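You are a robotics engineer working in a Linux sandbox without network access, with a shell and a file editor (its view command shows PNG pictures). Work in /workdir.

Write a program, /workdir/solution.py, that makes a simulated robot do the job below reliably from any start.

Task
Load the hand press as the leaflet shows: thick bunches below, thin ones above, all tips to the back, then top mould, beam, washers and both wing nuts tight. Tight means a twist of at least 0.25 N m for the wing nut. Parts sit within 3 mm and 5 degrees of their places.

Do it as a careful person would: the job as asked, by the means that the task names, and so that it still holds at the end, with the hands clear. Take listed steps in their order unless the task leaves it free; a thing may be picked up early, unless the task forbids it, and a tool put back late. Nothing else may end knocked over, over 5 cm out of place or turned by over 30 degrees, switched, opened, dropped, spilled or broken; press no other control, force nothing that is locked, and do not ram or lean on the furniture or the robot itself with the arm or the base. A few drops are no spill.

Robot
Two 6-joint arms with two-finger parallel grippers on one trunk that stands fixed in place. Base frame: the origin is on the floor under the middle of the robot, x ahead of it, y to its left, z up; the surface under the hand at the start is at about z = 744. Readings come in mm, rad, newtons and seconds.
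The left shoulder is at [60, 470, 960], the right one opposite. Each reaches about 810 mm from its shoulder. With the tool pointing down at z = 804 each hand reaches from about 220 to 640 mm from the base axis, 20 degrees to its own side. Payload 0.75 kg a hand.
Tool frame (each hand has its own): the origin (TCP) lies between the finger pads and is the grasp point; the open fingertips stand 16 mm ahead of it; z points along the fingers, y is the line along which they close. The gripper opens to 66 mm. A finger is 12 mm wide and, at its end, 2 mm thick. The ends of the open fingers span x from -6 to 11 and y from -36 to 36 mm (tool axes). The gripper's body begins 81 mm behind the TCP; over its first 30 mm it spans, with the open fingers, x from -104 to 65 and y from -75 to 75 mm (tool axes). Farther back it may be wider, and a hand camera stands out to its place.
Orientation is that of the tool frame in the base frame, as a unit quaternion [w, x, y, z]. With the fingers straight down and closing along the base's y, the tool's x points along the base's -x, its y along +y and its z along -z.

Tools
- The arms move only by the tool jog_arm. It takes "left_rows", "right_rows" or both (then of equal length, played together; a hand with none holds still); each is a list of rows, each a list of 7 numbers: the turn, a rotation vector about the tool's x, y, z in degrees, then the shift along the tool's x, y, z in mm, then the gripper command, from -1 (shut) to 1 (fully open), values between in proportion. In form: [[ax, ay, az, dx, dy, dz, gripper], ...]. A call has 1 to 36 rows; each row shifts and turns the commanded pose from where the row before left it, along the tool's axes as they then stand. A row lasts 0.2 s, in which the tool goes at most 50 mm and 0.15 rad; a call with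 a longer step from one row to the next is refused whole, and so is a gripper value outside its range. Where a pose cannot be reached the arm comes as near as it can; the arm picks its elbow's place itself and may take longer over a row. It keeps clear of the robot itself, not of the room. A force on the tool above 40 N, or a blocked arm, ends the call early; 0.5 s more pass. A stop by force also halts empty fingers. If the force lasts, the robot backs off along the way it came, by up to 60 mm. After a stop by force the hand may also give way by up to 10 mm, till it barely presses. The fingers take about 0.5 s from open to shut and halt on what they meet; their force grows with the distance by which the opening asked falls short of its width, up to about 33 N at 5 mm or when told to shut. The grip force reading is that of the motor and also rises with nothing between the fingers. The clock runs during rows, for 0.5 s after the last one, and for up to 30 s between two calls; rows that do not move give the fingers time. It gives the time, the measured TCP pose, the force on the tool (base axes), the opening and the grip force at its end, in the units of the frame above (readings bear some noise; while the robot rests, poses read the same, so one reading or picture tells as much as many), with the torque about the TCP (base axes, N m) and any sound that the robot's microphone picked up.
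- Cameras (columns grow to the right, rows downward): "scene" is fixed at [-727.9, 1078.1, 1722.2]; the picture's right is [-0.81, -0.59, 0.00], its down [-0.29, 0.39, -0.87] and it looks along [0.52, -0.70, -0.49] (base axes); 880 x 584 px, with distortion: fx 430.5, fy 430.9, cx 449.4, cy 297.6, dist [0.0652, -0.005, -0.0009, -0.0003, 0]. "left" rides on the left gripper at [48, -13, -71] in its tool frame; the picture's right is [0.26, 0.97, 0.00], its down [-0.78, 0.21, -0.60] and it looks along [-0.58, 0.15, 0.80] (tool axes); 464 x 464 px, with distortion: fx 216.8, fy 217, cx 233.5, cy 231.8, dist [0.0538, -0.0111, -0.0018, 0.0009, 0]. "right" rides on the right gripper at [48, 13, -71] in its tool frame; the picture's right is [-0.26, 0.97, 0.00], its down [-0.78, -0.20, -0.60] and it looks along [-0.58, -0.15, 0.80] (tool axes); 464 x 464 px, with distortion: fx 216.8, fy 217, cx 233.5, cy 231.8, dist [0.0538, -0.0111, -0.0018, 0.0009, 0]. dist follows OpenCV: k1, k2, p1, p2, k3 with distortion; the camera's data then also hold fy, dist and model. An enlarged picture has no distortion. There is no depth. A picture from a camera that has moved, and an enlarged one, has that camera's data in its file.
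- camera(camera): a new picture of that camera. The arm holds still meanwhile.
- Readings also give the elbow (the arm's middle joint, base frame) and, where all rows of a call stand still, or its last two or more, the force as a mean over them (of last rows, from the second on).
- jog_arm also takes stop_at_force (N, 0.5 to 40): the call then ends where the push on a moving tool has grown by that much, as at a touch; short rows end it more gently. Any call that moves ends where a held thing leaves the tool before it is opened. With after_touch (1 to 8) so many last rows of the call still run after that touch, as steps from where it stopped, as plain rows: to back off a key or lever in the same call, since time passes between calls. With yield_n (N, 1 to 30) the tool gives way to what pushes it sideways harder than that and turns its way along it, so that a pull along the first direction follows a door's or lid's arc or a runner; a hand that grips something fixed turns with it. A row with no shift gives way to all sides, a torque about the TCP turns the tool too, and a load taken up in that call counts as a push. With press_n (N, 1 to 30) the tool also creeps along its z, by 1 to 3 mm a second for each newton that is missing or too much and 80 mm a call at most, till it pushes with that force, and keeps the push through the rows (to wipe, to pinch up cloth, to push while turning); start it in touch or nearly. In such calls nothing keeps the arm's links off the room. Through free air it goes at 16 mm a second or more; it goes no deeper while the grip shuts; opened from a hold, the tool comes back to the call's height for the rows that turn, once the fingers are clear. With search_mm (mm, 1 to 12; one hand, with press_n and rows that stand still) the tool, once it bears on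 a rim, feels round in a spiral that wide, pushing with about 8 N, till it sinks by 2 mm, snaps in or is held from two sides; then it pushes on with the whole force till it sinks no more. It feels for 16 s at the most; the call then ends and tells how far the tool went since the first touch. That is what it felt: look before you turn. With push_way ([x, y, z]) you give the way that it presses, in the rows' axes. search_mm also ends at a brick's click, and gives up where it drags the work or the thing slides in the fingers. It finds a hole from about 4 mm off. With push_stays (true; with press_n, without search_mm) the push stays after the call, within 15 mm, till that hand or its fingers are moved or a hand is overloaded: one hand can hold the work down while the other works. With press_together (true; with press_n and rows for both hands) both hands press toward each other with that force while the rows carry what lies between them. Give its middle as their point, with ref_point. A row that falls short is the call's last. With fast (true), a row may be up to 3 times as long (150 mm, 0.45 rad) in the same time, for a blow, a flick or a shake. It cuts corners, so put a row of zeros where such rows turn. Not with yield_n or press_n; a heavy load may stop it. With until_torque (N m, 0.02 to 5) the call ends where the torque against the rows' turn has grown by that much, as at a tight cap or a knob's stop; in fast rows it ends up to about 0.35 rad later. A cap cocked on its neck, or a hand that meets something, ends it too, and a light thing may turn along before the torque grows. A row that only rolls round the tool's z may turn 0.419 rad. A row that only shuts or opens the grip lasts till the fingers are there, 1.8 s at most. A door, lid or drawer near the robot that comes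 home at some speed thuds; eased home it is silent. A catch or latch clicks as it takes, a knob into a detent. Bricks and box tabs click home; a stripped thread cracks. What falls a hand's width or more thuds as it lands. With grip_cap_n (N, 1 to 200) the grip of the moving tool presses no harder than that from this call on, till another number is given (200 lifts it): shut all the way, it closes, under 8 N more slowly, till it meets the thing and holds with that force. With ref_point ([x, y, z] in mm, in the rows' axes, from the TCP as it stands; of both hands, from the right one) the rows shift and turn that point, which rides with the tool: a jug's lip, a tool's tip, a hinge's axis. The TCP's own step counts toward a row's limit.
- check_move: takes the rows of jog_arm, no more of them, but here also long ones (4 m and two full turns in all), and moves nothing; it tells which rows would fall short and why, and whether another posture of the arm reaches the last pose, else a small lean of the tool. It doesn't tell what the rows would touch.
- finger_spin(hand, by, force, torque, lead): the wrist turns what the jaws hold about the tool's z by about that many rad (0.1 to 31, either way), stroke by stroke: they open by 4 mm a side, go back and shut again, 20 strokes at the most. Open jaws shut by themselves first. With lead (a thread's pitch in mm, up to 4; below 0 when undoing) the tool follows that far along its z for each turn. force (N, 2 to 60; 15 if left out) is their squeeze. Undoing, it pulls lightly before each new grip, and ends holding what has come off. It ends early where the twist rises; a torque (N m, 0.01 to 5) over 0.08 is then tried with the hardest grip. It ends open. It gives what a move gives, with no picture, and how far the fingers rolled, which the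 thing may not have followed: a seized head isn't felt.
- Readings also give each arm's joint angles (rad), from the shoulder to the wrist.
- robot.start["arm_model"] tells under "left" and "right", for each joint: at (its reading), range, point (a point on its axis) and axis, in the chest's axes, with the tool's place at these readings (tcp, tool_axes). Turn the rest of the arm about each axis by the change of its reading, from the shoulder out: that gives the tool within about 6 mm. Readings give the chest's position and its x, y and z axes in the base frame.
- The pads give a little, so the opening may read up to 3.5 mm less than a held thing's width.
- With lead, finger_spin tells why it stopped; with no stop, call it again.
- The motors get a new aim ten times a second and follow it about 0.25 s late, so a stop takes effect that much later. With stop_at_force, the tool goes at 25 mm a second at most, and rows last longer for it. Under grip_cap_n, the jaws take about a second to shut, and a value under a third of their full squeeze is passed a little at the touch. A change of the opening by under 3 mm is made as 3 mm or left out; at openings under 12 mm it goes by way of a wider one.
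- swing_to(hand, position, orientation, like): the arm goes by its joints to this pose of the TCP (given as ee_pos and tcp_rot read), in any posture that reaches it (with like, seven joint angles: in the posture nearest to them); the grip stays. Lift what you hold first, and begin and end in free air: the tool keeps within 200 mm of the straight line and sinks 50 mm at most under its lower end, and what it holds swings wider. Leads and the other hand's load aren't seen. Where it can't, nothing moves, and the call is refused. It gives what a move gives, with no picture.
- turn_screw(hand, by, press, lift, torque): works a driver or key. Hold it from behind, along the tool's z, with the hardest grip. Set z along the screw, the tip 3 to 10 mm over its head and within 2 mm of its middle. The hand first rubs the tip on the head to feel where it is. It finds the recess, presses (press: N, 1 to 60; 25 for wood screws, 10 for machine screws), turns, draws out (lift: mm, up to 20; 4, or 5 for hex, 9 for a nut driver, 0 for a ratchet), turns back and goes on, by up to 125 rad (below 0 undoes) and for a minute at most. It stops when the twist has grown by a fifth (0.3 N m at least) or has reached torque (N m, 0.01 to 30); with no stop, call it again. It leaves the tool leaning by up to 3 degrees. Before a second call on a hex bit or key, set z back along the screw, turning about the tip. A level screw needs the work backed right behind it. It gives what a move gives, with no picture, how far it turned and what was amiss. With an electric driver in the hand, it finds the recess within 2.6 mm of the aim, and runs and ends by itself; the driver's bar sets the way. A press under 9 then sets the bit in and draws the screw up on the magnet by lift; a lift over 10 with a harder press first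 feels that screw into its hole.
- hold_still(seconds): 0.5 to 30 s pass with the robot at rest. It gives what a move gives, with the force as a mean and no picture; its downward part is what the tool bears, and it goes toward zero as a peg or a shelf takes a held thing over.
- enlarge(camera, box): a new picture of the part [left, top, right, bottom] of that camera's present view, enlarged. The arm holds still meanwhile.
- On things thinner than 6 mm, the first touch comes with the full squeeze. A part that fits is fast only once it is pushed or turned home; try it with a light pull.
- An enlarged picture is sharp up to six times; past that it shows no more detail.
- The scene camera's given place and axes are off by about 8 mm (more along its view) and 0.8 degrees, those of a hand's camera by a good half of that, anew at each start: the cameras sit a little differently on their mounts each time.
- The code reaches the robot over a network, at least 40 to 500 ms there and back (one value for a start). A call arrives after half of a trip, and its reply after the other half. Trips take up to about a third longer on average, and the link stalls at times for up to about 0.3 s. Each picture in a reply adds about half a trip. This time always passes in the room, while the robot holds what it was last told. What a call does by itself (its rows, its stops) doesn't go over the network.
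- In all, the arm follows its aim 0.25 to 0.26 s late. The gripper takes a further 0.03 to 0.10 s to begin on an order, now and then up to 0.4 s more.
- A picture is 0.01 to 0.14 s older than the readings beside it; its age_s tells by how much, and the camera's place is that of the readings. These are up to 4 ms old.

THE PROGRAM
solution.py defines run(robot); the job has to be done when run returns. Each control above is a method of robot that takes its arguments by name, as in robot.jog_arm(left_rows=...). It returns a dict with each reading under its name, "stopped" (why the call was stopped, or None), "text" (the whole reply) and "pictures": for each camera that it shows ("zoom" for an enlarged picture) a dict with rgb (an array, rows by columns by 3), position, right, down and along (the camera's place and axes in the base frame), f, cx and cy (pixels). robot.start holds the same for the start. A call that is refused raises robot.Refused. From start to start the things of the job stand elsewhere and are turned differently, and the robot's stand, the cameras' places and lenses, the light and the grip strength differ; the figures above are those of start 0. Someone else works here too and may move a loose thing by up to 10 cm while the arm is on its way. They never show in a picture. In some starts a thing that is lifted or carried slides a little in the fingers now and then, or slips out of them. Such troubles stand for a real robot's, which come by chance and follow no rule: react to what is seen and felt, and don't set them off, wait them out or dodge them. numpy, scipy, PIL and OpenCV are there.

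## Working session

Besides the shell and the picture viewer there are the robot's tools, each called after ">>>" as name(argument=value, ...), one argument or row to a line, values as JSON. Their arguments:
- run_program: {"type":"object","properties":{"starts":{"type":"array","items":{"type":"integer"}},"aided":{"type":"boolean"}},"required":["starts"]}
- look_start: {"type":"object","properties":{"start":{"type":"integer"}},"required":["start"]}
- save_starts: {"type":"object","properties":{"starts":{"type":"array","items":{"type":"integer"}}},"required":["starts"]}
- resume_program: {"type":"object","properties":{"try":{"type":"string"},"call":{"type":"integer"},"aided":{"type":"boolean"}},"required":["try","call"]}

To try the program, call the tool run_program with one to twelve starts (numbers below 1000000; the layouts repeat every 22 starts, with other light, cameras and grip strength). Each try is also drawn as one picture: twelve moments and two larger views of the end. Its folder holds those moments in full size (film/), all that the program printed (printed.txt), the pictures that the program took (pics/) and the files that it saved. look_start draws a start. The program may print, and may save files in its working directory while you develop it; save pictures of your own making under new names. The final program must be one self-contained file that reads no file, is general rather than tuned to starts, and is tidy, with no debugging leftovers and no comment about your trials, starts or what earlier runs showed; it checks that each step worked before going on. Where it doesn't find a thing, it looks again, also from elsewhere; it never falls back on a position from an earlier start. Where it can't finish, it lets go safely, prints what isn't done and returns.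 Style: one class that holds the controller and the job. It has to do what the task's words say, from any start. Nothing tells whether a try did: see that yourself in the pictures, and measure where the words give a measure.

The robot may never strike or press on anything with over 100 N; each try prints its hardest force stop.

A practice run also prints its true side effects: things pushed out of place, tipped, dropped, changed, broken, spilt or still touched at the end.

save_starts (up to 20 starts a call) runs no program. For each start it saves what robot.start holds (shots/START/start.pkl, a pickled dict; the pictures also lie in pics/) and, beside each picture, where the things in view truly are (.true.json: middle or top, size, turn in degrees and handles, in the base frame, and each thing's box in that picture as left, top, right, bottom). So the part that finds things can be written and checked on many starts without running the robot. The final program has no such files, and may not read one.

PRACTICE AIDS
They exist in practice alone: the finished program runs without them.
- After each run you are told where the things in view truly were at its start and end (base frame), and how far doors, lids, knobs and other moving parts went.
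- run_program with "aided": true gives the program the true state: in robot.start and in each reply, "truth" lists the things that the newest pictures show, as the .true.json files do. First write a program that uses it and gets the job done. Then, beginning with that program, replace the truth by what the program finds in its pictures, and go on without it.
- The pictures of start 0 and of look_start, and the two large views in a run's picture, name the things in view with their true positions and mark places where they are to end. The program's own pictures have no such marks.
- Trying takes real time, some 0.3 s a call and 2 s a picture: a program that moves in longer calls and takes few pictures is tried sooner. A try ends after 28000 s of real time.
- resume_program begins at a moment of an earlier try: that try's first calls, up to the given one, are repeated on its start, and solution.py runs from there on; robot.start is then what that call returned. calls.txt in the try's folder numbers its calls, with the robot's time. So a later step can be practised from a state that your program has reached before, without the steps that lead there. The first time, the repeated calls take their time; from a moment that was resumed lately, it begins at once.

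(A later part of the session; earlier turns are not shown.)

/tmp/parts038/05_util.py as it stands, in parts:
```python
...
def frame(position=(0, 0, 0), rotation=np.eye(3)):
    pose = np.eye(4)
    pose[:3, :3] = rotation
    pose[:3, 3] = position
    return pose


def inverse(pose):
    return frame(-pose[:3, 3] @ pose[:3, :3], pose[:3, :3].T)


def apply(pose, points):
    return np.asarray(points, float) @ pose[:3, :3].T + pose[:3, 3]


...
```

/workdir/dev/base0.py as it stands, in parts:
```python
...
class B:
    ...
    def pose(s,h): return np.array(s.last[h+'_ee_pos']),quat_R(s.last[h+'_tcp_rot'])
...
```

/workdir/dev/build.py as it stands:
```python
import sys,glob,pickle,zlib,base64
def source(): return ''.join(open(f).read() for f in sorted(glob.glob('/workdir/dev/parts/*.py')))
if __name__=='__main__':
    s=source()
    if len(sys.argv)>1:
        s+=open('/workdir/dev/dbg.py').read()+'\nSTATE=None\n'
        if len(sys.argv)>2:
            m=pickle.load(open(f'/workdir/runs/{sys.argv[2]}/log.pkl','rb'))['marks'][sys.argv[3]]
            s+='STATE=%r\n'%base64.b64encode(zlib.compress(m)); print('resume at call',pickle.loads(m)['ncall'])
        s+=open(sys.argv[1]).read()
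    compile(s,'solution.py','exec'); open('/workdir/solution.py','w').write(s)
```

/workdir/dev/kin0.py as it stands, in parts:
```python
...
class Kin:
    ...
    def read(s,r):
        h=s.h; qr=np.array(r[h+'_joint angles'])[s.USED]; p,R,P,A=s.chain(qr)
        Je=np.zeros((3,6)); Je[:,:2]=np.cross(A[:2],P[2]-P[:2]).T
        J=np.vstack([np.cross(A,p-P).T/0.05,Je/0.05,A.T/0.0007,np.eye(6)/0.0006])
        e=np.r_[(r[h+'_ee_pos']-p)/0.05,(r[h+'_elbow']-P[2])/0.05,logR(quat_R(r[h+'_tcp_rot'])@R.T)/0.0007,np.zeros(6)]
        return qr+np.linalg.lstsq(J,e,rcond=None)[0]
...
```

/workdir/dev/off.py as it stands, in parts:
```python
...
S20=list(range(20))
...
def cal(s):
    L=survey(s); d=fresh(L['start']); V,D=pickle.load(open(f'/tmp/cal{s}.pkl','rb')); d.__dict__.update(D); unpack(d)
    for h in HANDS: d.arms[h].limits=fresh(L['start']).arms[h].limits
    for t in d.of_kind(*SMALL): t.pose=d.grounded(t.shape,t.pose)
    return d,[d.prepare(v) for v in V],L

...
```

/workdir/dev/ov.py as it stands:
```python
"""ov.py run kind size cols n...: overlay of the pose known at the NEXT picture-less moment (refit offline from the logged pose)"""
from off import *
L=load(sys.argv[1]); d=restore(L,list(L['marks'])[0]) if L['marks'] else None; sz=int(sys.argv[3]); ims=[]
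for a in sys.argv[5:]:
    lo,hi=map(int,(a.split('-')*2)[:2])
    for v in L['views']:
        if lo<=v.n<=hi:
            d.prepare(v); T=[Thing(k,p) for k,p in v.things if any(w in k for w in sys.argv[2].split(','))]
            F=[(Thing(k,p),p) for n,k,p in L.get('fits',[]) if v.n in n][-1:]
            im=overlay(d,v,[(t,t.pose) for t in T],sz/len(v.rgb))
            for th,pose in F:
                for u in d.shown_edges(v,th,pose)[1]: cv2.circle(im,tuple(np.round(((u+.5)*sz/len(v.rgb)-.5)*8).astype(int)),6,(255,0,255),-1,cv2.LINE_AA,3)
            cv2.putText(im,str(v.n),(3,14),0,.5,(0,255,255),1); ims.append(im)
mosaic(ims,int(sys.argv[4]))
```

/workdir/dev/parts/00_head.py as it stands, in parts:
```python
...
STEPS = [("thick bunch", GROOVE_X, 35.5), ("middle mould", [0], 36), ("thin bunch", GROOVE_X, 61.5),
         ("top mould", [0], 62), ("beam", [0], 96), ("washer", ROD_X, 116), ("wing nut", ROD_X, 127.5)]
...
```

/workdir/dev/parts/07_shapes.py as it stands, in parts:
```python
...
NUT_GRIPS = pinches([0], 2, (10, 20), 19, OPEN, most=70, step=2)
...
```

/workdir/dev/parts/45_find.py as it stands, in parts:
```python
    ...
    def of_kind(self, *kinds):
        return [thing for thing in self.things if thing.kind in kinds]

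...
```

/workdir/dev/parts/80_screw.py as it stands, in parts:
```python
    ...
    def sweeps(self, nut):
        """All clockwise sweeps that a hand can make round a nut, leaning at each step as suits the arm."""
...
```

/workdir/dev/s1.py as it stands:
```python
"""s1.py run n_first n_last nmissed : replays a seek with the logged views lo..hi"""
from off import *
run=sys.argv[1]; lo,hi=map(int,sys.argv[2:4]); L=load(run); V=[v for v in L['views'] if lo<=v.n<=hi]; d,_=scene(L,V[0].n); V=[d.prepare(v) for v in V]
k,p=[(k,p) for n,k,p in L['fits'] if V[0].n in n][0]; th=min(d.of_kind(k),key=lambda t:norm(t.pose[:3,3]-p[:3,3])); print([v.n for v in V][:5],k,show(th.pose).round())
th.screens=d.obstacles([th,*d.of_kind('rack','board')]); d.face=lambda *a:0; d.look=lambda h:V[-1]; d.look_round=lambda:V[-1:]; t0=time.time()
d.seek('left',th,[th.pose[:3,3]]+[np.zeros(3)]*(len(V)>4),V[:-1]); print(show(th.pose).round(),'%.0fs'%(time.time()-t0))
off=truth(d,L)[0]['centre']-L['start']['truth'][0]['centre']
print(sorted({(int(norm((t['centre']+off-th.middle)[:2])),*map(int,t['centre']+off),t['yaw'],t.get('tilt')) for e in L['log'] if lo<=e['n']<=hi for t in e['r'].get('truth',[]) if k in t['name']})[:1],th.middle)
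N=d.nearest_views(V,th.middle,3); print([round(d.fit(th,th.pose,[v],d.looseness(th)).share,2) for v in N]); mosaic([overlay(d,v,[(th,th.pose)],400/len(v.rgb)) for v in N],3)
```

View /tmp/m.png

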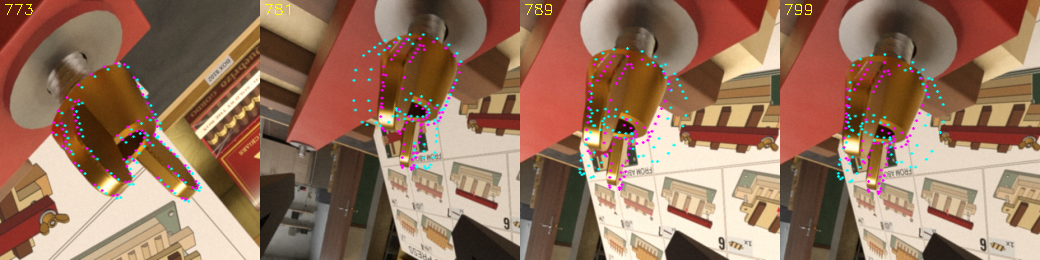

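```bash
cd /workdir/dev && cat > n2.py <<'E'
from off import *
from multiprocessing import Pool
def one(s):
    d,V,L=cal(s); o='%d:'%s
    for kind,xs,z in STEPS:
        for x,th in zip(xs,d.of_kind(kind)): th.pose=d.press.pose@frame((x,0,z))
    for n in d.of_kind('wing nut'):
        S=d.sweeps(n); cov=np.zeros(45,bool)
        for w in S: cov[np.round(np.degrees(-w.yaws)/4).astype(int)%45]=1
        o+=' %d/%d'%(max(len(w.yaws)*4-4 for w in S),cov.sum()*4)
    return o
with Pool(2) as p: print(' | '.join(p.map(one,list(map(int,sys.argv[1:])) or S20,1)))
E
./py n2.py; ./lr 041_start12 900 2500 | grep -E "stroke right|GAUGE|MARK|TROUB" | cut -c1-75 | awk 'NR<14||/GAUGE|MARK|TROUB/' | tr '\n' ';'
```

```text
0: 344/180 56/112 | 1: 148/152 124/128 | 2: 168/172 88/144 | 3: 124/128 160/164 | 4: 344/180 120/176 | 5: 152/156 96/164 | 6: 344/180 112/180 | 7: 348/180 96/180 | 8: 84/88 128/132 | 9: 344/180 168/180 | 10: 348/180 100/180 | 11: 344/180 120/172 | 12: 112/116 88/92 | 13: 344/180 100/180 | 14: 348/180 124/180 | 15: 348/180 104/176 | 16: 344/180 164/168 | 17: 156/160 80/136 | 18: 124/128 108/112 | 19: 168/172 136/140
[1001] GAUGE 3.24;[1058] TROUBLE the hand is held up;[1067] GAUGE 1.14;[1090] MARK 18;[1142] GAUGE 9.33;[1153] stroke right 1 lag 92.0 [58 42 58] 88 45.8 12 9.28 False;[1163] stroke right 1 lag 80.0 [58 42 58] 88 45.1 134 8.72 False;[1173] stroke right 1 lag -14.0 [42 44 58] 48 17.6 12 8.67 False;[1182] stroke right 1 lag -14.0 [46 46 56] 36 17.6 11 8.63 False;[1190] stroke right 1 lag -13.0 [42 48 56] 24 17.4 1 8.62 False;[1200] stroke right -1 lag -14.0 [46 48 56] 24 17.0 6 8.6 False;[1210] stroke right 1 lag 96.0 [58 42 58] 88 45.0 94 8.21 False;[1221] stroke right 1 lag 2.0 [58 42 58] 88 17.4 72 7.91 False;[1342] TROUBLE the wing nut is not on its rod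;[1349] GAUGE 7.42;[2189] GAUGE 2.89;[2353] GAUGE 0.24;[2353] MARK 19;[2356] GAUGE 0.02;[2404] GAUGE -0.18;[2435] GAUGE -0.48;
```

```bash
cd /workdir/dev && cat > n3.py <<'E'
from off import *
for h in NUT_GRIPS[::5]: print(int(np.degrees(np.arcsin(h.pose[0,2]))),apply(inverse(h.pose),[0,0,10])[::2].round(1),end='; ')
print()
import re
R=[]
for run in sorted(glob.glob('/workdir/runs/0[34][581]_*')):
    if int(run[-13:].split('_')[0][-2:])<35: continue
    for l in open(run+'/log.txt'):
        if '] stroke' in l and 'lag' in l:
            w=l.split(']')[-1].split(); R.append([run.split('/')[-1][:3]=='041',float(l.split()[6]),float(w[0]),float(w[1]),float(w[2]),float(w[3])])
R=np.array(R); R=R[(R[:,5]>.8)&(R[:,2]>20)&(R[:,2]<110)]
for new in (0,1):
  for lo,hi in ((-20,-5),(-5,15),(15,45),(45,70),(70,85),(85,100)):
    r=R[(R[:,0]==new)&(R[:,1]>=lo)&(R[:,1]<hi)]
    if len(r): print(new,lo,hi,len(r),'cmd',r[:,2].mean().round(),'open',np.median(r[:,3]),'final lag',np.percentile((r[:,1]+r[:,2]-r[:,4]+70)%180-70,[5,25,50,75,95]).round())
E
./py n3.py
```

```text
-70 [-0.9 -7.2]; -59 [-4.3 -5.7]; -50 [-3.8  0.2]; -39 [-1.7  5. ]; -29 [-0.1  7.3]; -20 [1.3 8.3]; -10 [2.6 8.5]; 0 [3.9 8. ]; 10 [5.2 8.7]; 20 [6.5 8.8]; 29 [7.7 8.1]; 39 [9.  6.4]; 50 [10.5  3. ]; 59 [11.9 -3.2]; 70 [ 9.8 -6.9]; 
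0 -20 -5 42 cmd 87.0 open 17.1 final lag [-19.   2.   4.   5.  17.]
0 -5 15 16 cmd 86.0 open 14.4 final lag [ 3.  4.  5.  5. 31.]
0 15 45 27 cmd 81.0 open 13.6 final lag [ 1.  2.  4.  6. 55.]
0 45 70 13 cmd 88.0 open 15.6 final lag [-26.   5.   6.  10.  64.]
0 70 85 14 cmd 99.0 open 45.0 final lag [ 9. 14. 22. 24. 50.]
0 85 100 45 cmd 90.0 open 45.8 final lag [-60. -23.   5.  89. 104.]
1 -20 -5 158 cmd 37.0 open 17.3 final lag [ 6.  8. 10. 14. 22.]
1 -5 15 4 cmd 77.0 open 17.6 final lag [16. 18. 20. 22. 24.]
1 15 45 30 cmd 58.0 open 15.8 final lag [ 7. 10. 15. 17. 19.]
1 45 70 20 cmd 69.0 open 36.9 final lag [ 9. 10. 14. 18. 28.]
1 70 85 5 cmd 71.0 open 44.5 final lag [11. 13. 19. 23. 32.]
1 85 100 24 cmd 95.0 open 45.7 final lag [-66. -13.  84.  93. 107.]
```

```bash
cd /workdir/dev && ./lr 041_start5 250 270 | cut -c1-120; ./w1 041_start5 259 263 | cut -c1-150; cat /workdir/runs/0{38,41}_*/log.txt | awk '$3=="tw" && $4>0.8 {print $5}' | ./py -c "
import sys,numpy as np; a=np.array(sys.stdin.read().split(),float); print(len(a),np.percentile(a,[0,1,10,50,90,99,99.8,100]))"; ./lr 041_start13 286 372 | grep -vE "STOPPED|hover" | cut -c1-105
```

```text
[254] inspect thick bunch 0.84 118 [-1.68 0.65 0.61] 0.57 50.35
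[254] plan right 43.4 False [0 -0.06 14.02] [285.6 -379.7 743.7 -110.3 -8.4 -19.5]
[257] hover 0.94 34 [-0.03 0.05 0.25] [-20.44 -9.02]
[259] at grasp [0.08 0.86 0.31 0 0 0]
[260] shut 20.1 6.4
[262] STOPPED stopped in row 7 (right hand): the held thing left the tool
[262] ODD {'heard': 'thud'}
[262] TROUBLE stopped in row 7 (right hand): the held thing left the tool
[268] inspect thick bunch 0.11 41 [-1.09 14.15 -3.49] 0.63 49.98
259 r [526 -225 25] z [0.2 .3 -.9] q [0.69 .28 2.58 -1.07 .44 2.02] cmd [-1 -2 -0] F [3 3 4] 27.9 thick :3.1 
260 r [527 -225 24] z [0.2 .3 -.9] q [0.69 .28 2.59 -1.08 .44 2.03] cmd [0 0 0] F [1 0 5] 20.1 thick :0.1 
261 r [527 -226 60] z [0.2 .3 -.9] q [0.7 .12 2.59 -.82 .53 1.74] cmd [6 4 6] F [0 0 -9] 20.1 thick :20.9 
262 r [393 -182 75] z [0.1 .4 -.9] q [0.84 .31 2.16 -.63 .67 1.57] cmd [52 273 18] F [0 -1 -1] .0 STOP
263 r [393 -180 76] z [0.1 .4 -.9] q [0.84 .31 2.16 -.64 .67 1.58] cmd [2 4 6] F [2 2 0] 13.9 
1474 [-0.4     -0.27    -0.17     0.165    0.28     0.37     0.42054  0.74   ]
[293] at grasp [0.4 0.37 -0.62 0 0 -0]
[294] shut 17.2 29.9
[296] ODD {'heard': 'thud'}
[296] TROUBLE stopped in row 29 (left hand): the held thing left the tool
[300] inspect middle mould 0.4 65 [2.19 14.46 4.37] 3.22 0.0
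[306] inspect middle mould 0.96 398 [0 0.15 -0.48] 0.67 53.3
[306] plan left 17.15 True [0 -9.29 29.25] [426.1 159.4 775.6 -147.9 -212.8 -20.9]
[313] at grasp [0.16 -0.19 2.26 0 0 0]
[314] shut 17.2 29.8
[315] TROUBLE stopped in row 4 (left hand): the held thing left the tool
[323] inspect middle mould 0.96 445 [-0.34 3.37 -2.2] 0.64 54.39
[323] plan left 17.5 True [0 -4.16 36.04] [430.4 156.8 776.4 -147.2 -214.8 -24.9]
[331] at grasp [0.89 0.35 2.65 0 0 0]
[332] shut 17.2 29.8
[334] ODD {'heard': 'thud'}
[334] TROUBLE stopped in row 9 (left hand): the held thing left the tool
[340] inspect middle mould 0.24 97 [12.87 1.66 10.79] 0.85 42.99
[346] inspect middle mould 0.65 302 [0.01 -1.77 7.26] 0.76 46.68
[346] plan left 18.76 True [0 -4.87 35.24] [483.7 167.8 788.8 -134.3 -316.7 -8.3]
[355] at grasp [0.77 -4.13 7.52 -0.02 -0.01 -0]
[356] shut 0.0 23.6
[356] TROUBLE the fingers missed the middle mould
[363] inspect middle mould 0.63 302 [-0.86 0.85 -0.78] 0.68 52.97
[363] plan left 20.87 True [0 -9.17 30.56] [482.8 168.5 788.5 -134.1 -310.6 -14.6]
[370] at grasp [2.31 -3.4 9.75 -0.02 -0.02 -0]
[371] shut 0.0 21.9
[371] TROUBLE the fingers missed the middle mould
```

```bash
cd /workdir/dev && ./py ov.py 041_start13 xx 340 3 342 344 346; cat /workdir/runs/0{35,38,41}_*/log.txt | awk '$3=="inspect" && ($4=="top"||$4=="middle"){print $4,$6} $3=="inspect" && $4=="beam"{print $4,$5}' | sort | awk '{if($2>0.5&&$2<0.88)printf "%s%s ",substr($1,1,1),$2}'; ./py s1.py 041_start13 336 342
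```

```text
b0.65 b0.81 b0.84 b0.85 m0.61 m0.63 m0.65 m0.67 m0.69 m0.87 t0.58 [338, 340, 342] middle mould [ 504.  138.  823. -109. -473.   64.]
[ 484.  169.  784. -134. -242.  -93.] 3s
[(35, 515, 164, 797, -135.0, 19)] [480.94 168.27 796.33]
[np.float64(0.42), np.float64(0.66), np.float64(0.72)]
```

View /tmp/m.png

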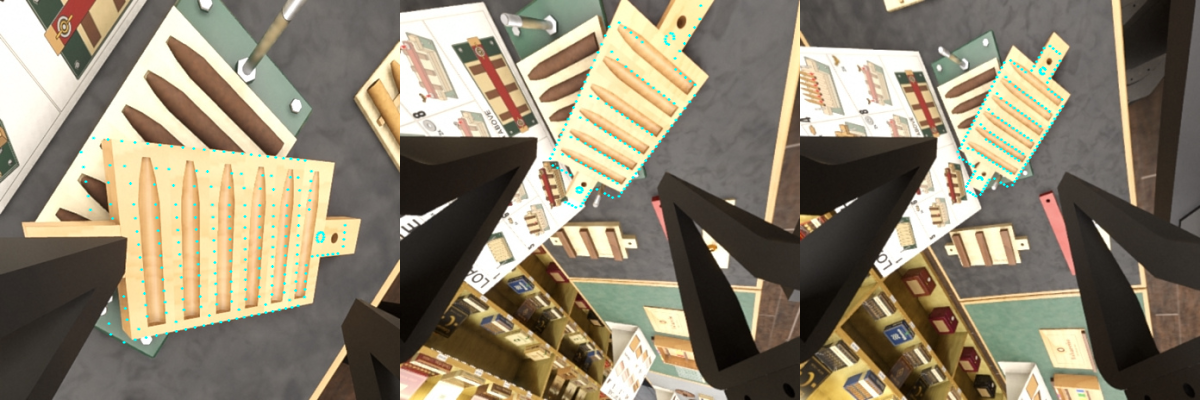

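```bash
cd /workdir/dev && wc -l parts/* && cat parts/00_head* && cat parts/75_handle*
```

```text
    87 parts/00_head.py
   144 parts/05_util.py
   219 parts/07_shapes.py
   266 parts/10_arm.py
    91 parts/20_view.py
   120 parts/30_calib.py
   137 parts/40_fit.py
   155 parts/45_find.py
   183 parts/50_plan.py
    54 parts/60_survey.py
   123 parts/70_grasp.py
   230 parts/75_handle.py
   141 parts/80_screw.py
   112 parts/90_job.py
  2062 total
"""Loads a cigar hand press with two camera-guided arms.

Lengths are in mm and angles in rad. A pose is a 4 x 4 matrix in the base frame.
"""
from functools import cache
from itertools import islice, product
from types import SimpleNamespace as Record

import cv2
import numpy as np
from scipy.linalg import block_diag
from scipy.sparse import coo_matrix
from scipy.sparse.csgraph import connected_components, dijkstra
from scipy.spatial import ConvexHull
from scipy.spatial.transform import Rotation

HANDS = ("left", "right")
SIDE = {"left": 1, "right": -1}
OTHER = {"left": "right", "right": "left"}
X, Y, Z = np.eye(3)
DOWN = np.diag([-1.0, 1.0, -1.0])

# The arm: link lengths, and each joint's stiffness, sag per mm of lever, and friction band.
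JOINTS = [0, 1, 3, 4, 5, 6]
UPPER_ARM = np.array([59.55, 0.0, 300.0])
FOREARM = 300.0
WRIST = 199.744
STIFFNESS = 1e3 * np.array([43, 265, 227, 78, 37, 10.4])
SAG = 1e-5 * np.array([0, 4.3, 3.1, 9, 2.7, 0])
SLACK = 1e-3 * np.array([1.8, 2.0, 6.8, 1.7, 2.7, 1.7])
SPARE = np.array([0.03, 0.004, 0.03, 0.03, 0.02, 0.03])
ARM_WEIGHT = 15.0
SHOULDER_TORQUE = 10900.0
OPEN = 66.0
PICTURE = 464

# What is calibrated for each arm, with its likely size: joint offsets (6), the camera's shift
# and turn on its mount (6), and the shift and tilt of the arm's base (5).
ARM_SPREAD = np.array([0.02, 0.01, 0.01, 0.06, 0.03, 0.05] + [4.0] * 3 + [0.008] * 3
                      + [4.0] * 3 + [0.005] * 2)
VIEW_SPREAD = np.array([0.3] * 3 + [0.001] * 3)
RANGE_SPREAD = 0.012

ROUGH = (6, 6, 8, 0.005, 0.005, 0.03)
ASKEW = (5, 5, 5, 0.06, 0.06, 0.03)
THREADED = (1, 1, 5, 0.025, 0.025, 0.006)

# The press and its parts, in their own axes: x from rod to rod, y to the back, z up from the foot.
LAYERS = ("middle mould", "press", "top mould", "beam")
FLAT = (*LAYERS, "leaflet", "board", "rack")
BUNCHES = ("thick bunch", "thin bunch")
SMALL = {"thin bunch": 6, "thick bunch": 6, "washer": 2, "wing nut": 2}
HOVER = 36.0
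REGRASP = 14.0
CRAMP = 4.5
BITE = 2.0
BENCH = (625, 316)
REACH = ((120, -760), (900, 800))
HUBS = ((380, 0), (430, 330), (330, -80))
PATIENCE = 6
TOLERANCE = 3.0
USUAL_TABLE = 740.0
ROD_X = (-131.0, 131.0)
ROD_TOP = 131.0
ROD_STEP = 104.0
RODS = np.array([(x, 0, z) for x in ROD_X for z in np.arange(ROD_TOP - 5, 30, -6)])
NUT_SEAT = 118.5
TIGHT = 0.95
LEAD = 1.5 / (2 * np.pi)
RIB_X = (-85.0, 0.0, 85.0)
GROOVE_X = 35.0 * (np.arange(6) - 2.5)

# The leaflet's steps: what goes in, at which places along the press, and at what height.
STEPS = [("thick bunch", GROOVE_X, 35.5), ("middle mould", [0], 36), ("thin bunch", GROOVE_X, 61.5),
         ("top mould", [0], 62), ("beam", [0], 96), ("washer", ROD_X, 116), ("wing nut", ROD_X, 127.5)]

# Where the left hand looks round from; the right hand mirrors it. Place, heading, lean and roll.
SURVEY = [(430, 170, 1000, -25, 40, 165), (400, 200, 985, -30, 15, 95), (330, 330, 1000, -20, 0, 20),
          (380, 470, 985, 0, 15, -70), (480, 520, 1000, 0, 36, -165), (620, 450, 975, -10, 55, -150),
          (470, 330, 975, -70, 65, -160), (330, 380, 990, 40, 50, -120), (330, 400, 1000, -20, 30, 135),
          (540, 330, 1000, -10, 50, 160)]

# Forces and torques, a row each, that shake a part over the step below the rods' threads.
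SHAKE = (np.sin(np.outer(np.linspace(0, 2 * np.pi, 36), (3, 2, 0, 0, 0, 4))) * (4, 4, 0, 0, 0, 350)
         - (0, 0, 3, 0, 0, 0))

PARKED = np.array([-0.1, -0.3, 2.0, 0, 1.3, 0])

    # ------------------------------------------------------------------ handling things

    def looseness(self, thing):
        """How far a thing may be from the pose that it is taken to have."""
        askew = thing.kind in LAYERS and thing.pose[2, 3] > self.table + 3
        return leeway(ASKEW if askew else thing.shape.loose, thing.pose)

    def refit(self, thing, views, poses=None, spread=None):
        """The fit of a thing at or near the pose that it is taken to have.

        A bunch's outline is faint on the middle mould and like that of an empty groove, so its colour counts too.
        """
        for view in views:
            self.anchor(view)
        thing.screens = self.obstacles([thing, *self.of_kind("rack", "board")])
        fit = self.best_fit(thing, [thing.pose] if poses is None else poses, views,
                            self.looseness(thing) if spread is None else spread)
        if thing.kind in BUNCHES:
            faint = self.ground(fit.pose[None, :3, 3], [self.middle])[0] > self.table
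            fit.share += 0.13 * faint - 0.6 * max(0.5 - self.likeness(thing, fit.pose, views), 0)
        return fit

    def close_up(self, hand, thing, side=Z, near=None):
        """An enlarged picture of a thing from close by."""
        self.face(hand, thing, 120, side, near)
        return self.zoom(hand, apply(thing.pose, thing.shape.skin), 14)

    def close_ups(self, hand, thing, near):
        """Pictures of a thing from close by: from two sides unless it is large and lies flat."""
        if thing.kind in LAYERS and thing.pose[2, 2] > 0.999:
            return [self.close_up(hand, thing, Z, near)]
        across = thing.pose[:3, 1] if thing.kind in BUNCHES else self.arms[hand].shoulder - thing.middle + Y
        across = unit(np.cross(across, Z))
        across *= np.sign(across @ (self.arms[hand].shoulder - thing.middle))
        first = self.close_up(hand, thing, Z - 0.45 * across, near)
        return [first, self.close_up(hand, thing, unit(first.pose[:3, 3] - thing.middle) + 0.9 * across, near)]

    def inspect(self, hand, thing, near=None):
        """Measures a thing from close by, after seeking it if it is not where it was. Gives the views."""
        missed, views = [], []
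        while len(missed) < 4:
            if missed:
                self.seek(hand, thing, missed, views)
            views, flat = self.close_ups(hand, thing, near), level(thing.pose, thing.pose[2, 3])
            if thing.kind in LAYERS and self.on_rods(thing.shape, flat):
                fit = self.refit(thing, views, [moved(flat, -fall * Z) for fall in range(0, 110, 12)], leeway(THREADED, flat))
            else:
                guesses = [frame(along * Y) @ turn for along in (0, -16, 16) for turn in turns(Z, (0, 180))]
                fit = self.refit(thing, views, [thing.pose, *(flat @ guesses if thing.kind in BUNCHES else [flat])])
            self.say('inspect', thing.kind, fit.share, fit.met, gap(thing.pose, fit.pose)[:3], np.sqrt(np.diag(fit.doubt))[2], np.degrees(np.arccos(np.prod([unit(v.pose[:3, 3] - thing.middle) for v in views], 0).sum().clip(-1, 1))))  #DBG
            if self.convincing(thing, fit, 0.27 * len(views)):
                thing.pose = self.right_way_round(thing, fit.pose, views) if "mould" in thing.kind else self.grounded(thing.shape, fit.pose)
                return views
            missed.append(thing.pose[:3, 3])
        raise Trouble(f"the {thing.kind} is nowhere to be seen")

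    @staticmethod
    def convincing(thing, fit, part, share=0.62):
        """Whether a fit meets that part of all a thing's edges, and that share of those in view."""
        return fit.share > share and fit.met > part * len(thing.shape.edges)

    def seek(self, hand, thing, missed, views):
        """Looks for a thing, first round where it was and then all over, but not where it has been missed."""
        if len(missed) == 1:
            self.face(hand, thing, 230)
            views, span = [*views, self.look(hand)], 170 + thing.shape.size
        else:
            views, span = views + self.look_round(), np.inf
        if thing.kind in FLAT:
            others, places = [other for other in self.things if other is not thing], self.bench_grid(5, thing.middle, span)
            stack = self.ground(self.press.middle[None], [other for other in self.of_kind(*LAYERS) if other.done])[0]
            fits = [self.find_flat(thing, views, places + 12 * Z, foot) for foot in (0, 20, stack - self.table)]
            for pose in [self.resting(thing, fit.pose, below) for fit in fits for below in (others, set(others) - {self.press})]:
                fits.append(self.best_fit(thing, [pose], self.nearest_views(views, pose[:3, 3]), 1.5 * leeway(ASKEW), 20))
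            thing.pose = max(fits, key=lambda fit: self.fit(thing, fit.pose, views, leeway(ROUGH) / 9, [1]).merit).pose
            return
        fits = [fit for overhang in (-6, 40)
                for fit in self.find_small(thing, views, self.bench_grid(2, thing.middle, span), 1, overhang)
                if fit.worth > 0.08 and all(norm(fit.pose[:3, 3] - place) > 10 for place in missed[1:])]
        if fits:
            thing.pose = max(fits, key=lambda fit: fit.worth).pose

    def grasp(self, thing, way, views):
        hand, hold, arm = way.hand, way.hold, self.arms[way.hand]
        arm.way, thing.pose = way, way.pose
        self.set_grip(hand, way.wide, 1)
        self.travel(hand, way.over)
        view = self.look(hand)
        spread = self.looseness(thing) / 2
        fit = self.fit(thing, thing.pose, [view], spread)
        self.say('hover', fit.share, fit.met, gap(thing.pose, fit.pose)[:3], np.degrees(np.arcsin(self.tool(hand)[2, :2])))  #DBG
        if not self.convincing(thing, fit, 0.1, 0.45):
            raise Trouble(f"the {thing.kind} has moved")
        thing.pose = self.fit(thing, fit.pose, [*views, view], spread).pose
        grasp = slanted(thing.pose @ hold.pose, way.slant)
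        way.pose = grasp @ inverse(hold.pose)
        self.settle(hand, moved(grasp, 16 * unit(Z - grasp[2, 1] * grasp[:3, 1])), 1.5, 4)
        self.settle(hand, moved(grasp, hold.sink * Z), 1.2, 1, 3)
        if hold.sink:
            self.glide(hand, grasp, 3, free=False)
        self.say('at grasp', gap(grasp, self.tool(hand)))  #DBG
        self.set_grip(hand, 0, 1, grip_cap_n=thing.shape.squeeze)
        self.say('shut', self.opening(hand), self.reading[hand + '_grasp_force'])  #DBG
        if abs(self.opening(hand) - hold.width + 1) > 3.5:
            raise Trouble(f"the fingers missed the {thing.kind}")
        arm.held, arm.load, thing.matt = thing, thing.shape.weight, thing.kind in BUNCHES
        arm.hold = moved(inverse(hold.pose), (inverse(self.tool(hand)) @ grasp)[:3, 3] * (1, 0, 1))

    def heave(self, way):
        """Lifts a thing that has just been grasped. What is too heavy at that reach is first drawn nearer."""
        hand, thing, tool = way.hand, self.arms[way.hand].held, self.tool(way.hand)
        excess = self.overload(hand, tool, thing.shape.weight, thing.middle) / (ARM_WEIGHT + thing.shape.weight)
        inward, obstacles = unit((self.arms[hand].shoulder - thing.middle) * (1, 1, 0)), self.obstacles([thing])
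        draw = 4 * inward * leading(self.clearance(apply(thing.pose, thing.shape.skin) + length * inward, obstacles) > 5
                                    for length in np.arange(4, excess + 4, 4))
        if draw.any():
            self.glide(hand, moved(tool, draw + 3 * Z), 4, free=False)
        self.glide(hand, moved(tool, draw + way.rise * Z), 8)

    def feel_hold(self, hand):
        """Measures where a hand holds its thing, which may have slid in the fingers."""
        arm, thing = self.arms[hand], self.arms[hand].held
        views = [self.zoom(eye, apply(thing.pose, thing.shape.skin), 18) for eye in HANDS]
        if not self.still_holds(hand):
            raise Trouble(f"the {thing.kind} has slipped out")
        tool = self.tool(hand)
        fit = self.refit(thing, views, spread=lever(thing.pose[:3, 3] - tool[:3, 3]) @ leeway(thing.shape.slide, tool))
        self.say('hold', fit.share, fit.met, mm(gap(arm.hold, inverse(tool) @ fit.pose)), mm(np.sqrt(np.diag(fit.doubt))))  #DBG
        thing.pose, arm.hold = fit.pose, inverse(tool) @ fit.pose

    def lower(self, way, height, step=5.0, forward=0.0):
        """Takes a held thing to a height on its rods, and tells how far it has stayed above that."""
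        arm, goal = self.arms[way.hand], level(way.pose, self.table + height)
        self.glide(way.hand, moved(goal, -forward * self.press.pose[:3, 1]) @ inverse(arm.hold), step, free=False, rest=1)
        self.say('lower', height, mm(gap(level(way.pose, self.table), arm.held.pose)), self.reading[way.hand + '_wrist_force'])  #DBG
        return arm.held.pose[2, 3] - goal[2, 3]

    def watch(self, hand):
        """Turns the other hand's camera on a held thing, from the side that the holding hand cannot judge."""
        thing, other, across = self.arms[hand].held, OTHER[hand], self.tool(hand)[:3, 1]
        across = across * np.sign(across @ (self.arms[other].shoulder - thing.middle))
        self.face(other, thing, 170, across + (1 if thing.kind in BUNCHES else 0.6) * Z)

    def find_rods(self, way):
        """Brings the holes of a held thing over the rods and sets them lightly on the tips."""
        hand, arm, thing = way.hand, self.arms[way.hand], self.arms[way.hand].held
        top = level(way.pose, self.table + ROD_TOP)
        self.watch(hand)
        for attempt in range(10):
            self.feel_hold(hand)
            aside = rot_z(2.4 * attempt) @ X * (attempt > 3)
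            self.settle(hand, moved(top, aside + 7 * Z) @ inverse(arm.hold), 3, 10, 1)
            self.settle(hand, moved(top, aside + 3 * Z) @ inverse(arm.hold), 0.6, 1.5, 8)
            self.say('over', mm(gap(top, thing.pose)))  #DBG
            short = self.lower(way, ROD_TOP - 4, 2)
            if thing.kind == "wing nut":
                self.feel_hold(hand)
                self.say('tip', mm(gap(top, thing.pose)))  #DBG
                if thing.pose[2, 3] < top[2, 3] - 1.3:
                    return
            elif short < 2.5 or self.lower(way, ROD_TOP - 7, 2) < 3.5:
                return
            self.settle(hand, moved(top, 8 * Z) @ inverse(arm.hold), 1.5, 3)
        raise Trouble(f"the {thing.kind} does not go onto the rods")

    def slide_down(self, way):
        """Slides a held thing down the rods, and shakes it where it catches.

        A mould is drawn to the front on the way, so that it clears the bunches' blunt ends.
        """
        thing, seat = self.arms[way.hand].held, way.pose[2, 3] - self.table
        if thing.kind not in LAYERS:
            self.lower(way, seat + 6)
            return
        stages = [(ROD_STEP + 5, 0), (ROD_STEP - 8.5 + way.drop, 0), (seat + 16, 0), (seat - 2.5 + way.drop, 2.5 * ("mould" in thing.kind))]
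        for height, forward in stages:
            for attempt in range(5):
                if thing.pose[2, 3] < self.table + height + 1 or self.lower(way, height, 4, forward) < 4.5:
                    break
                self.bear(way.hand, SHAKE * (1 + attempt / 4))
                self.say('shaken')  #DBG

    def lay_in(self, way):
        """Lowers a bunch into its groove, blunt end first, and draws that end up to the groove's."""
        hand, arm = way.hand, self.arms[way.hand]
        self.watch(hand)
        self.feel_hold(hand)
        side, back = self.press.pose[:3, :2].T
        tool = moved(way.pose @ inverse(arm.hold), way.drop * Z, 0.05 * side)
        self.settle(hand, moved(tool, 3 * back + 9 * Z), 1.5, 4)
        self.settle(hand, moved(tool, 3 * back), 1.2, 1, 3)
        self.glide(hand, moved(tool, -2.5 * back), 2, free=False, rest=1)

    def put(self, way):
        hand, arm, thing = way.hand, self.arms[way.hand], self.arms[way.hand].held
        self.travel(hand, way.over)
        if not way.goal:
            self.settle(hand, moved(way.pose @ inverse(arm.hold), 8 * Z), 2, 4)
            self.settle(hand, way.pose @ inverse(arm.hold), 2, 1.2, 2)
        elif thing.kind in BUNCHES:
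            self.lay_in(way)
        elif thing.kind == "wing nut":
            self.start_nut(way)
        else:
            self.find_rods(way)
            self.slide_down(way)
        self.release(way)

    def release(self, way):
        arm = self.arms[way.hand]
        self.say('at put', way.drop, mm(gap(way.pose, arm.held.pose)), np.degrees(np.arcsin(self.tool(way.hand)[2, :2])))  #DBG
        arm.held.pose, arm.held, arm.load = way.pose, None, 0.0
        self.set_grip(way.hand, way.wide, 1, grip_cap_n=200)
        self.glide(way.hand, moved(self.tool(way.hand), (HOVER - 8 - way.drop) * Z), 12)

    def let_go(self, hand):
        """Lays back whatever a hand still holds, unless it is on the rods, and lifts the hand clear."""
        arm, thing = self.arms[hand], self.arms[hand].held
        if thing:
            caught = self.on_rods(thing.shape, thing.pose) and thing.pose[2, 3] < self.table + ROD_TOP
            if self.still_holds(hand) and not caught:
                return self.put(arm.way)
            arm.held, arm.load = None, 0.0
            if not caught:
                below = self.ground(thing.middle[None], [other for other in self.things if other is not thing])
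                thing.pose = moved(thing.pose, (below - apply(thing.pose, thing.shape.skin)[:, 2].min()) * Z)
        if arm.grip < 20:
            self.set_grip(hand, min(self.opening(hand) + 14, OPEN), 1, grip_cap_n=200)
            self.lift(hand)
```

```bash
cd /workdir/dev && cat parts/80_screw* parts/90_job*
```

```text
    # ------------------------------------------------------------------ screwing

    def easy_steps(self, hand, q, obstacles, opening):
        """Which steps of a joint path are smooth, well within reach and clear of everything."""
        easy = (self.strain(hand, q) < 4) & (q[:, 2] > 0.68)
        easy[easy] = [self.arm_room(hand, k, opening, obstacles) > 1 for k in q[easy]]
        return easy[1:] & easy[:-1] & smooth(q)

    def swing_nut(self, way, height, angle):
        """Turns a held nut about its rod by an angle, or as far as the arm easily can."""
        hand, arm, angles = way.hand, self.arms[way.hand], np.arange(0, angle, 0.05 * np.sign(angle))
        pose = level(way.pose, self.table + height)
        q = self.solve_all(hand, pose @ turns(Z, np.degrees(angles)) @ inverse(arm.hold), arm.q[4])
        easy = self.easy_steps(hand, q, self.obstacles([arm.held]), way.wide)
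        easy[:easy.argmax()] = angle < 0
        if count := leading(easy & smooth(q)):
            self.follow({hand: list(q[:count + 1])}, free=angle > 0)
            way.pose = way.pose @ frame(rotation=rot_z(angles[count]))
        self.say('swing', angles[count], mm(gap(way.pose, arm.held.pose)), self.reading[hand + '_wrist_force'], self.opening(hand))  #DBG

    def start_nut(self, way):
        """Sets a held nut on the tip of its rod and turns it till the thread takes it."""
        self.settle(way.hand, level(way.pose, self.table + ROD_TOP + 11) @ inverse(self.arms[way.hand].hold), 3, 3)
        self.swing_nut(way, ROD_TOP + 11, 1.0)
        self.find_rods(way)
        self.park(OTHER[way.hand])
        self.swing_nut(way, ROD_TOP - 4.5, -2.0)

    def sweeps(self, nut):
        """All clockwise sweeps that a hand can make round a nut, leaning at each step as suits the arm."""
        obstacles, sweeps, ring = self.obstacles([nut]), [], np.array(turns(Z, np.arange(360, -1, -4)))
        seat, poses = np.r_[nut.pose[:2, 3], self.table + NUT_SEAT], np.array([ring @ hold.pose for hold in NUT_GRIPS])
        for hand, flex in product(HANDS, (1, -1)):
            low, high = ([self.solve_all(hand, frame(seat + up * Z) @ row, flex) for row in poses] for up in (0, HOVER))
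            best = (np.argmin([self.strain(hand, a) + self.strain(hand, b) + 3 * hold.cost
                               for a, b, hold in zip(low, high, NUT_GRIPS)], 0), np.arange(len(ring)))
            easy = np.tile(self.easy_steps(hand, np.array(low)[best], obstacles, OPEN) & smooth(np.array(high)[best]), 2)
            sweeps += [Record(hand=hand, flex=flex, yaws=np.radians(-4 * run), poses=poses[best][run % (len(ring) - 1)])
                       for run in np.split(np.arange(len(easy)), np.flatnonzero(~easy) + 1)[1:]
                       if len(run) > 5 and run[0] < len(ring)]
        if not sweeps:
            raise Trouble("no hand can turn the wing nut")
        return sweeps

    def best_stroke(self, nut, most):
        """The sweep, and the step in it, that give the longest turn.

        Wings that lag behind the fingers bear on them. Near the seat only that part of a turn counts.
        """
        options, (play, most_lag) = [], (1, 1.35) if self.slack(nut) < 0.3 else (0.2, 1.7)
        for sweep in nut.sweeps:
            lag = wrap(heading(nut.pose[:3, 0]) - sweep.yaws - 0.7, np.pi) + 0.7
            worth = ((np.minimum(sweep.yaws - sweep.yaws[-1], most) - play * np.maximum(0.6 - lag, 0) + 0.2 - 0.1 * lag ** 2)
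                     * ((lag > -0.3) & (lag < most_lag)) / (1 + 0.6 * self.parked(sweep.hand) + self.ill_fated(frame(nut.pose[:3, 3]) @ sweep.poses) / 6))
            for tried, yaw in nut.vain:
                worth[(np.abs(sweep.yaws - yaw) < 0.15) & (tried is sweep)] /= 3
            options.append((worth.max(), sweep, worth.argmax()))
        return max(options, key=lambda option: option[0])[1:]

    @staticmethod
    def wind(nut, angle):
        nut.pose = moved(nut.pose, LEAD * angle * Z, angle * Z)

    def read_nut(self, hand, nut):
        """Measures how far a nut has turned on its rod. Gives the height at which it is seen."""
        view = self.zoom(hand, apply(nut.pose, nut.shape.skin), 14)
        spread = leeway((0.4, 0.4, 2, 0.005, 0.005, 0.15))
        fit = self.refit(nut, [view], spread=spread)
        if fit.share < 0.75:
            fit = self.refit(nut, [view], nut.pose @ turns(Z, range(0, 180, 15)), spread)
        self.say('nut', fit.share, fit.met, mm(gap(nut.pose, fit.pose)), fit.pose[2, 3] - self.table)  #DBG
        if not self.convincing(nut, fit, 0.15):
            raise Trouble("the wing nut is not on its rod")
        self.wind(nut, wrap(gap(nut.pose, level(fit.pose, 0))[5], np.pi))
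        return fit.pose[2, 3]

    def gauge(self, nut):
        """Measures from the side how high a nut stands."""
        hand = self.nearer_hand(nut.middle)
        self.park(OTHER[hand])
        self.face(hand, nut, 120, unit(self.arms[hand].shoulder - nut.middle) + 0.1 * Z)
        nut.pose[2, 3] = self.read_nut(hand, nut)

    def slack(self, nut):
        """How far a nut stands above its seat."""
        return nut.pose[2, 3] - self.table - NUT_SEAT

    def twist(self, hand, nut, tools):
        """Turns a gripped nut clockwise, in short steps near its seat, and tells whether it has got tight."""
        arm, stops = self.arms[hand], 0
        q = self.solve_all(hand, tools, arm.q[4])
        q = list(q[:leading(smooth([arm.q, *q]))])
        while q and stops < 3:
            count, facing = int(np.clip((self.slack(nut) - 0.4) / LEAD / 0.07, 2, 34)), heading(self.tool(hand)[:3, 1])
            try:
                self.follow({hand: q[:count]}, free=False, rest=1, until_torque=1.5)
            except Trouble:
                count, stops = 2 + np.argmin(norm(q - arm.q)), stops + 1
            self.say('  tw', self.slack(nut), self.reading[hand + "_ft_torque"][2], self.opening(hand), arm.q[2], (self.tool(hand)[:3, 3] - self.tool_at(hand, q[:count][-1])[:3, 3]).round(), self.reading[hand + '_wrist_force'])  #DBG
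            q = q[count:]
            self.wind(nut, wrap(heading(self.tool(hand)[:3, 1]) - facing))
            if self.reading[hand + "_ft_torque"][2] > TIGHT:
                return True
        return False

    def stroke(self, nut, most):
        """Grips a nut, turns it by at most an angle and lets go. Tells whether it is tight."""
        (sweep, first), before = self.best_stroke(nut, most), self.slack(nut)
        hand, angles = sweep.hand, sweep.yaws[first] - sweep.yaws
        tools = np.array([frame(nut.pose[:3, 3] - LEAD * angle * Z) @ pose
                          for angle, pose in zip(angles, sweep.poses) if 0 <= angle <= most])
        self.park(OTHER[hand])
        self.arms[hand].grip = OPEN
        self.travel(hand, self.solve(hand, moved(tools[0], (HOVER - before) * Z), sweep.flex))
        self.settle(hand, tools[0], 2, 1.5, 4)
        self.set_grip(hand, 13 if before < 0.7 else 16, 1, grip_cap_n=200 if before < 0.7 else 14)
        lag = np.degrees(wrap(heading(nut.pose[:3, 0]) - sweep.yaws[first] - 0.7, np.pi) + 0.7).round()  #DBG
        o = self.opening(hand)  #DBG
        tight = self.twist(hand, nut, frame(-Z) @ tools)
        self.set_grip(hand, OPEN, 1, grip_cap_n=200)
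        self.lift(hand)
        self.read_nut(hand, nut)
        self.say('stroke', hand, sweep.flex, 'lag', lag, np.degrees(np.arccos(-tools[[0, len(tools) // 2, -1], 2, 2])).round(), 4 * len(tools) - 4, o, round(np.degrees((before - self.slack(nut)) / LEAD)), self.slack(nut), tight)  #DBG
        if before - self.slack(nut) < 0.2 * LEAD:
            nut.vain.append((sweep, sweep.yaws[first]))
        return tight

    def screw(self, nut, slack):
        """Runs a nut down till it stands that far above its seat or is tight. Tells whether it is tight."""
        nut.sweeps, nut.vain, gauged = self.sweeps(nut), [], ROD_TOP
        for _ in range(120):
            if self.slack(nut) < gauged - max(1, 0.6 * gauged):
                self.gauge(nut)
                gauged = self.slack(nut)
                self.say('GAUGE', gauged)  #DBG
            if self.slack(nut) < slack + 0.1:
                break
            if self.stroke(nut, (self.slack(nut) - slack) / LEAD):
                return True
        return False

    # ------------------------------------------------------------------ the job

    def advance(self, thing, goal):
        """Makes one move that brings a thing towards a pose, and tells whether it has got there."""
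        move = self.plan(thing, goal)
        hand, near = (move.pick.hand, move.pick.over) if move else (self.nearer_hand(thing.middle), None)
        self.park(OTHER[hand])
        views = self.inspect(hand, thing, near)
        threaded = self.threaded(thing)
        if threaded and thing.kind not in LAYERS:
            return True
        if not (move := self.plan(thing, goal)):
            raise Trouble(f"no hand can bring the {thing.kind} to its place")
        self.say('plan', move.pick.hand, move.cost, move.put.goal, move.pick.hold.pose[:3, 3], show(thing.pose))  #DBG
        way = move.pick
        self.park(OTHER[way.hand])
        self.grasp(thing, way, views)
        if threaded:
            way.pose = level(thing.pose, goal[2, 3])
            self.watch(way.hand)
            self.slide_down(way)
            self.release(way)
            return True
        self.heave(way)
        self.put(move.put)
        return move.put.goal

    def check_seat(self, thing):
        """Makes sure with both cameras that a thing which has been let go sits where it was meant to."""
        shape, meant = thing.shape, thing.pose
        views = [self.zoom(hand, apply(meant, shape.skin), 14) for hand in HANDS]
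        fit = self.refit(thing, views, spread=leeway(THREADED if thing.kind in LAYERS else shape.loose, meant))
        miss = apply(fit.pose, shape.skin) - apply(meant, shape.skin)
        self.say('SEAT', thing.kind, fit.share, fit.met, miss[:, 2].max(), mm(gap(meant, fit.pose) @ leeway(1, self.press.pose)))  #DBG
        if not self.convincing(thing, fit, 0.2, 0.5) or max(miss[:, 2].max(), norm(miss.mean(0)[:2])) > TOLERANCE:
            thing.pose = fit.pose
            raise Trouble(f"the {thing.kind} is not in its place")
        if thing.kind not in BUNCHES:
            thing.pose = level(fit.pose, meant[2, 3])

    def next_thing(self, kind):
        """The topmost thing of a kind that is still to be loaded. Looks round if none is known."""
        loose = [thing for thing in self.of_kind(kind) if not thing.done]
        if not loose:
            fits = self.find_small(Thing(kind, None), self.look_round(), self.bench_grid(2), 1)
            if not fits:
                raise Trouble(f"a {kind} is nowhere to be seen")
            loose = [Thing(kind, fits[0].pose)]
            self.things += loose
        return max(loose, key=lambda thing: thing.middle[2])

    def load(self, thing, goal):
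        """Brings a thing to its place in the press."""
        if not any(self.advance(thing, goal) for _ in range(5)):
            raise Trouble(f"the {thing.kind} does not get to its place")
        if thing.kind == "wing nut":
            self.screw(thing, 0.6)
        else:
            self.check_seat(thing)
        thing.done = True

    def tighten(self, nut):
        if not self.screw(nut, -1.5):
            raise Trouble("a wing nut does not get tight")

    def withdraw(self):
        for hand in HANDS:
            self.park(hand)

    def insist(self, step, *arguments):
        """Does a step with free hands, and does it anew where it goes wrong."""
        self.mishaps = []
        for attempts_left in range(PATIENCE, -1, -1):
            try:
                for hand in HANDS:
                    self.let_go(hand)
                return step(*arguments)
            except Trouble as trouble:
                self.say('TROUBLE', trouble)  #DBG
                self.mishaps += [self.tool(hand) for hand in HANDS]
                if not attempts_left:
                    raise trouble

    def run(self):
        """Does the leaflet's steps in their order, or as many of them as it can."""
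        to_do = [(kind, frame((x, 0, height))) for kind, places, height in STEPS for x in places]
        to_do = to_do[max(0, sum(t.done for t in self.things) - 1):]  #DBG
        try:
            self.things or (  #DBG
            self.take_stock(self.insist(self.look_round))
            , self.mark('0'))  #DBG
            while to_do:
                kind, place = to_do[0]
                self.insist(self.load, self.insist(self.next_thing, kind), self.press.pose @ place)
                to_do.pop(0)
                self.mark(str(19 - len(to_do)))  #DBG
            first, second = self.of_kind("wing nut")
            for nut in (first, second, first):
                self.insist(self.tighten, nut)
            print("The press is loaded and both wing nuts are tight.")
        except Trouble as trouble:
            undone = [f"loading a {kind}" for kind, _ in to_do] + ["tightening the wing nuts"]
            print(f"Stopped: {trouble}. Not done: {', '.join(undone)}.")
        try:
            self.insist(self.withdraw)
        except Trouble as trouble:
            print(f"The hands are not clear: {trouble}.")


def run(robot):
    PressLoader(robot).run()
```

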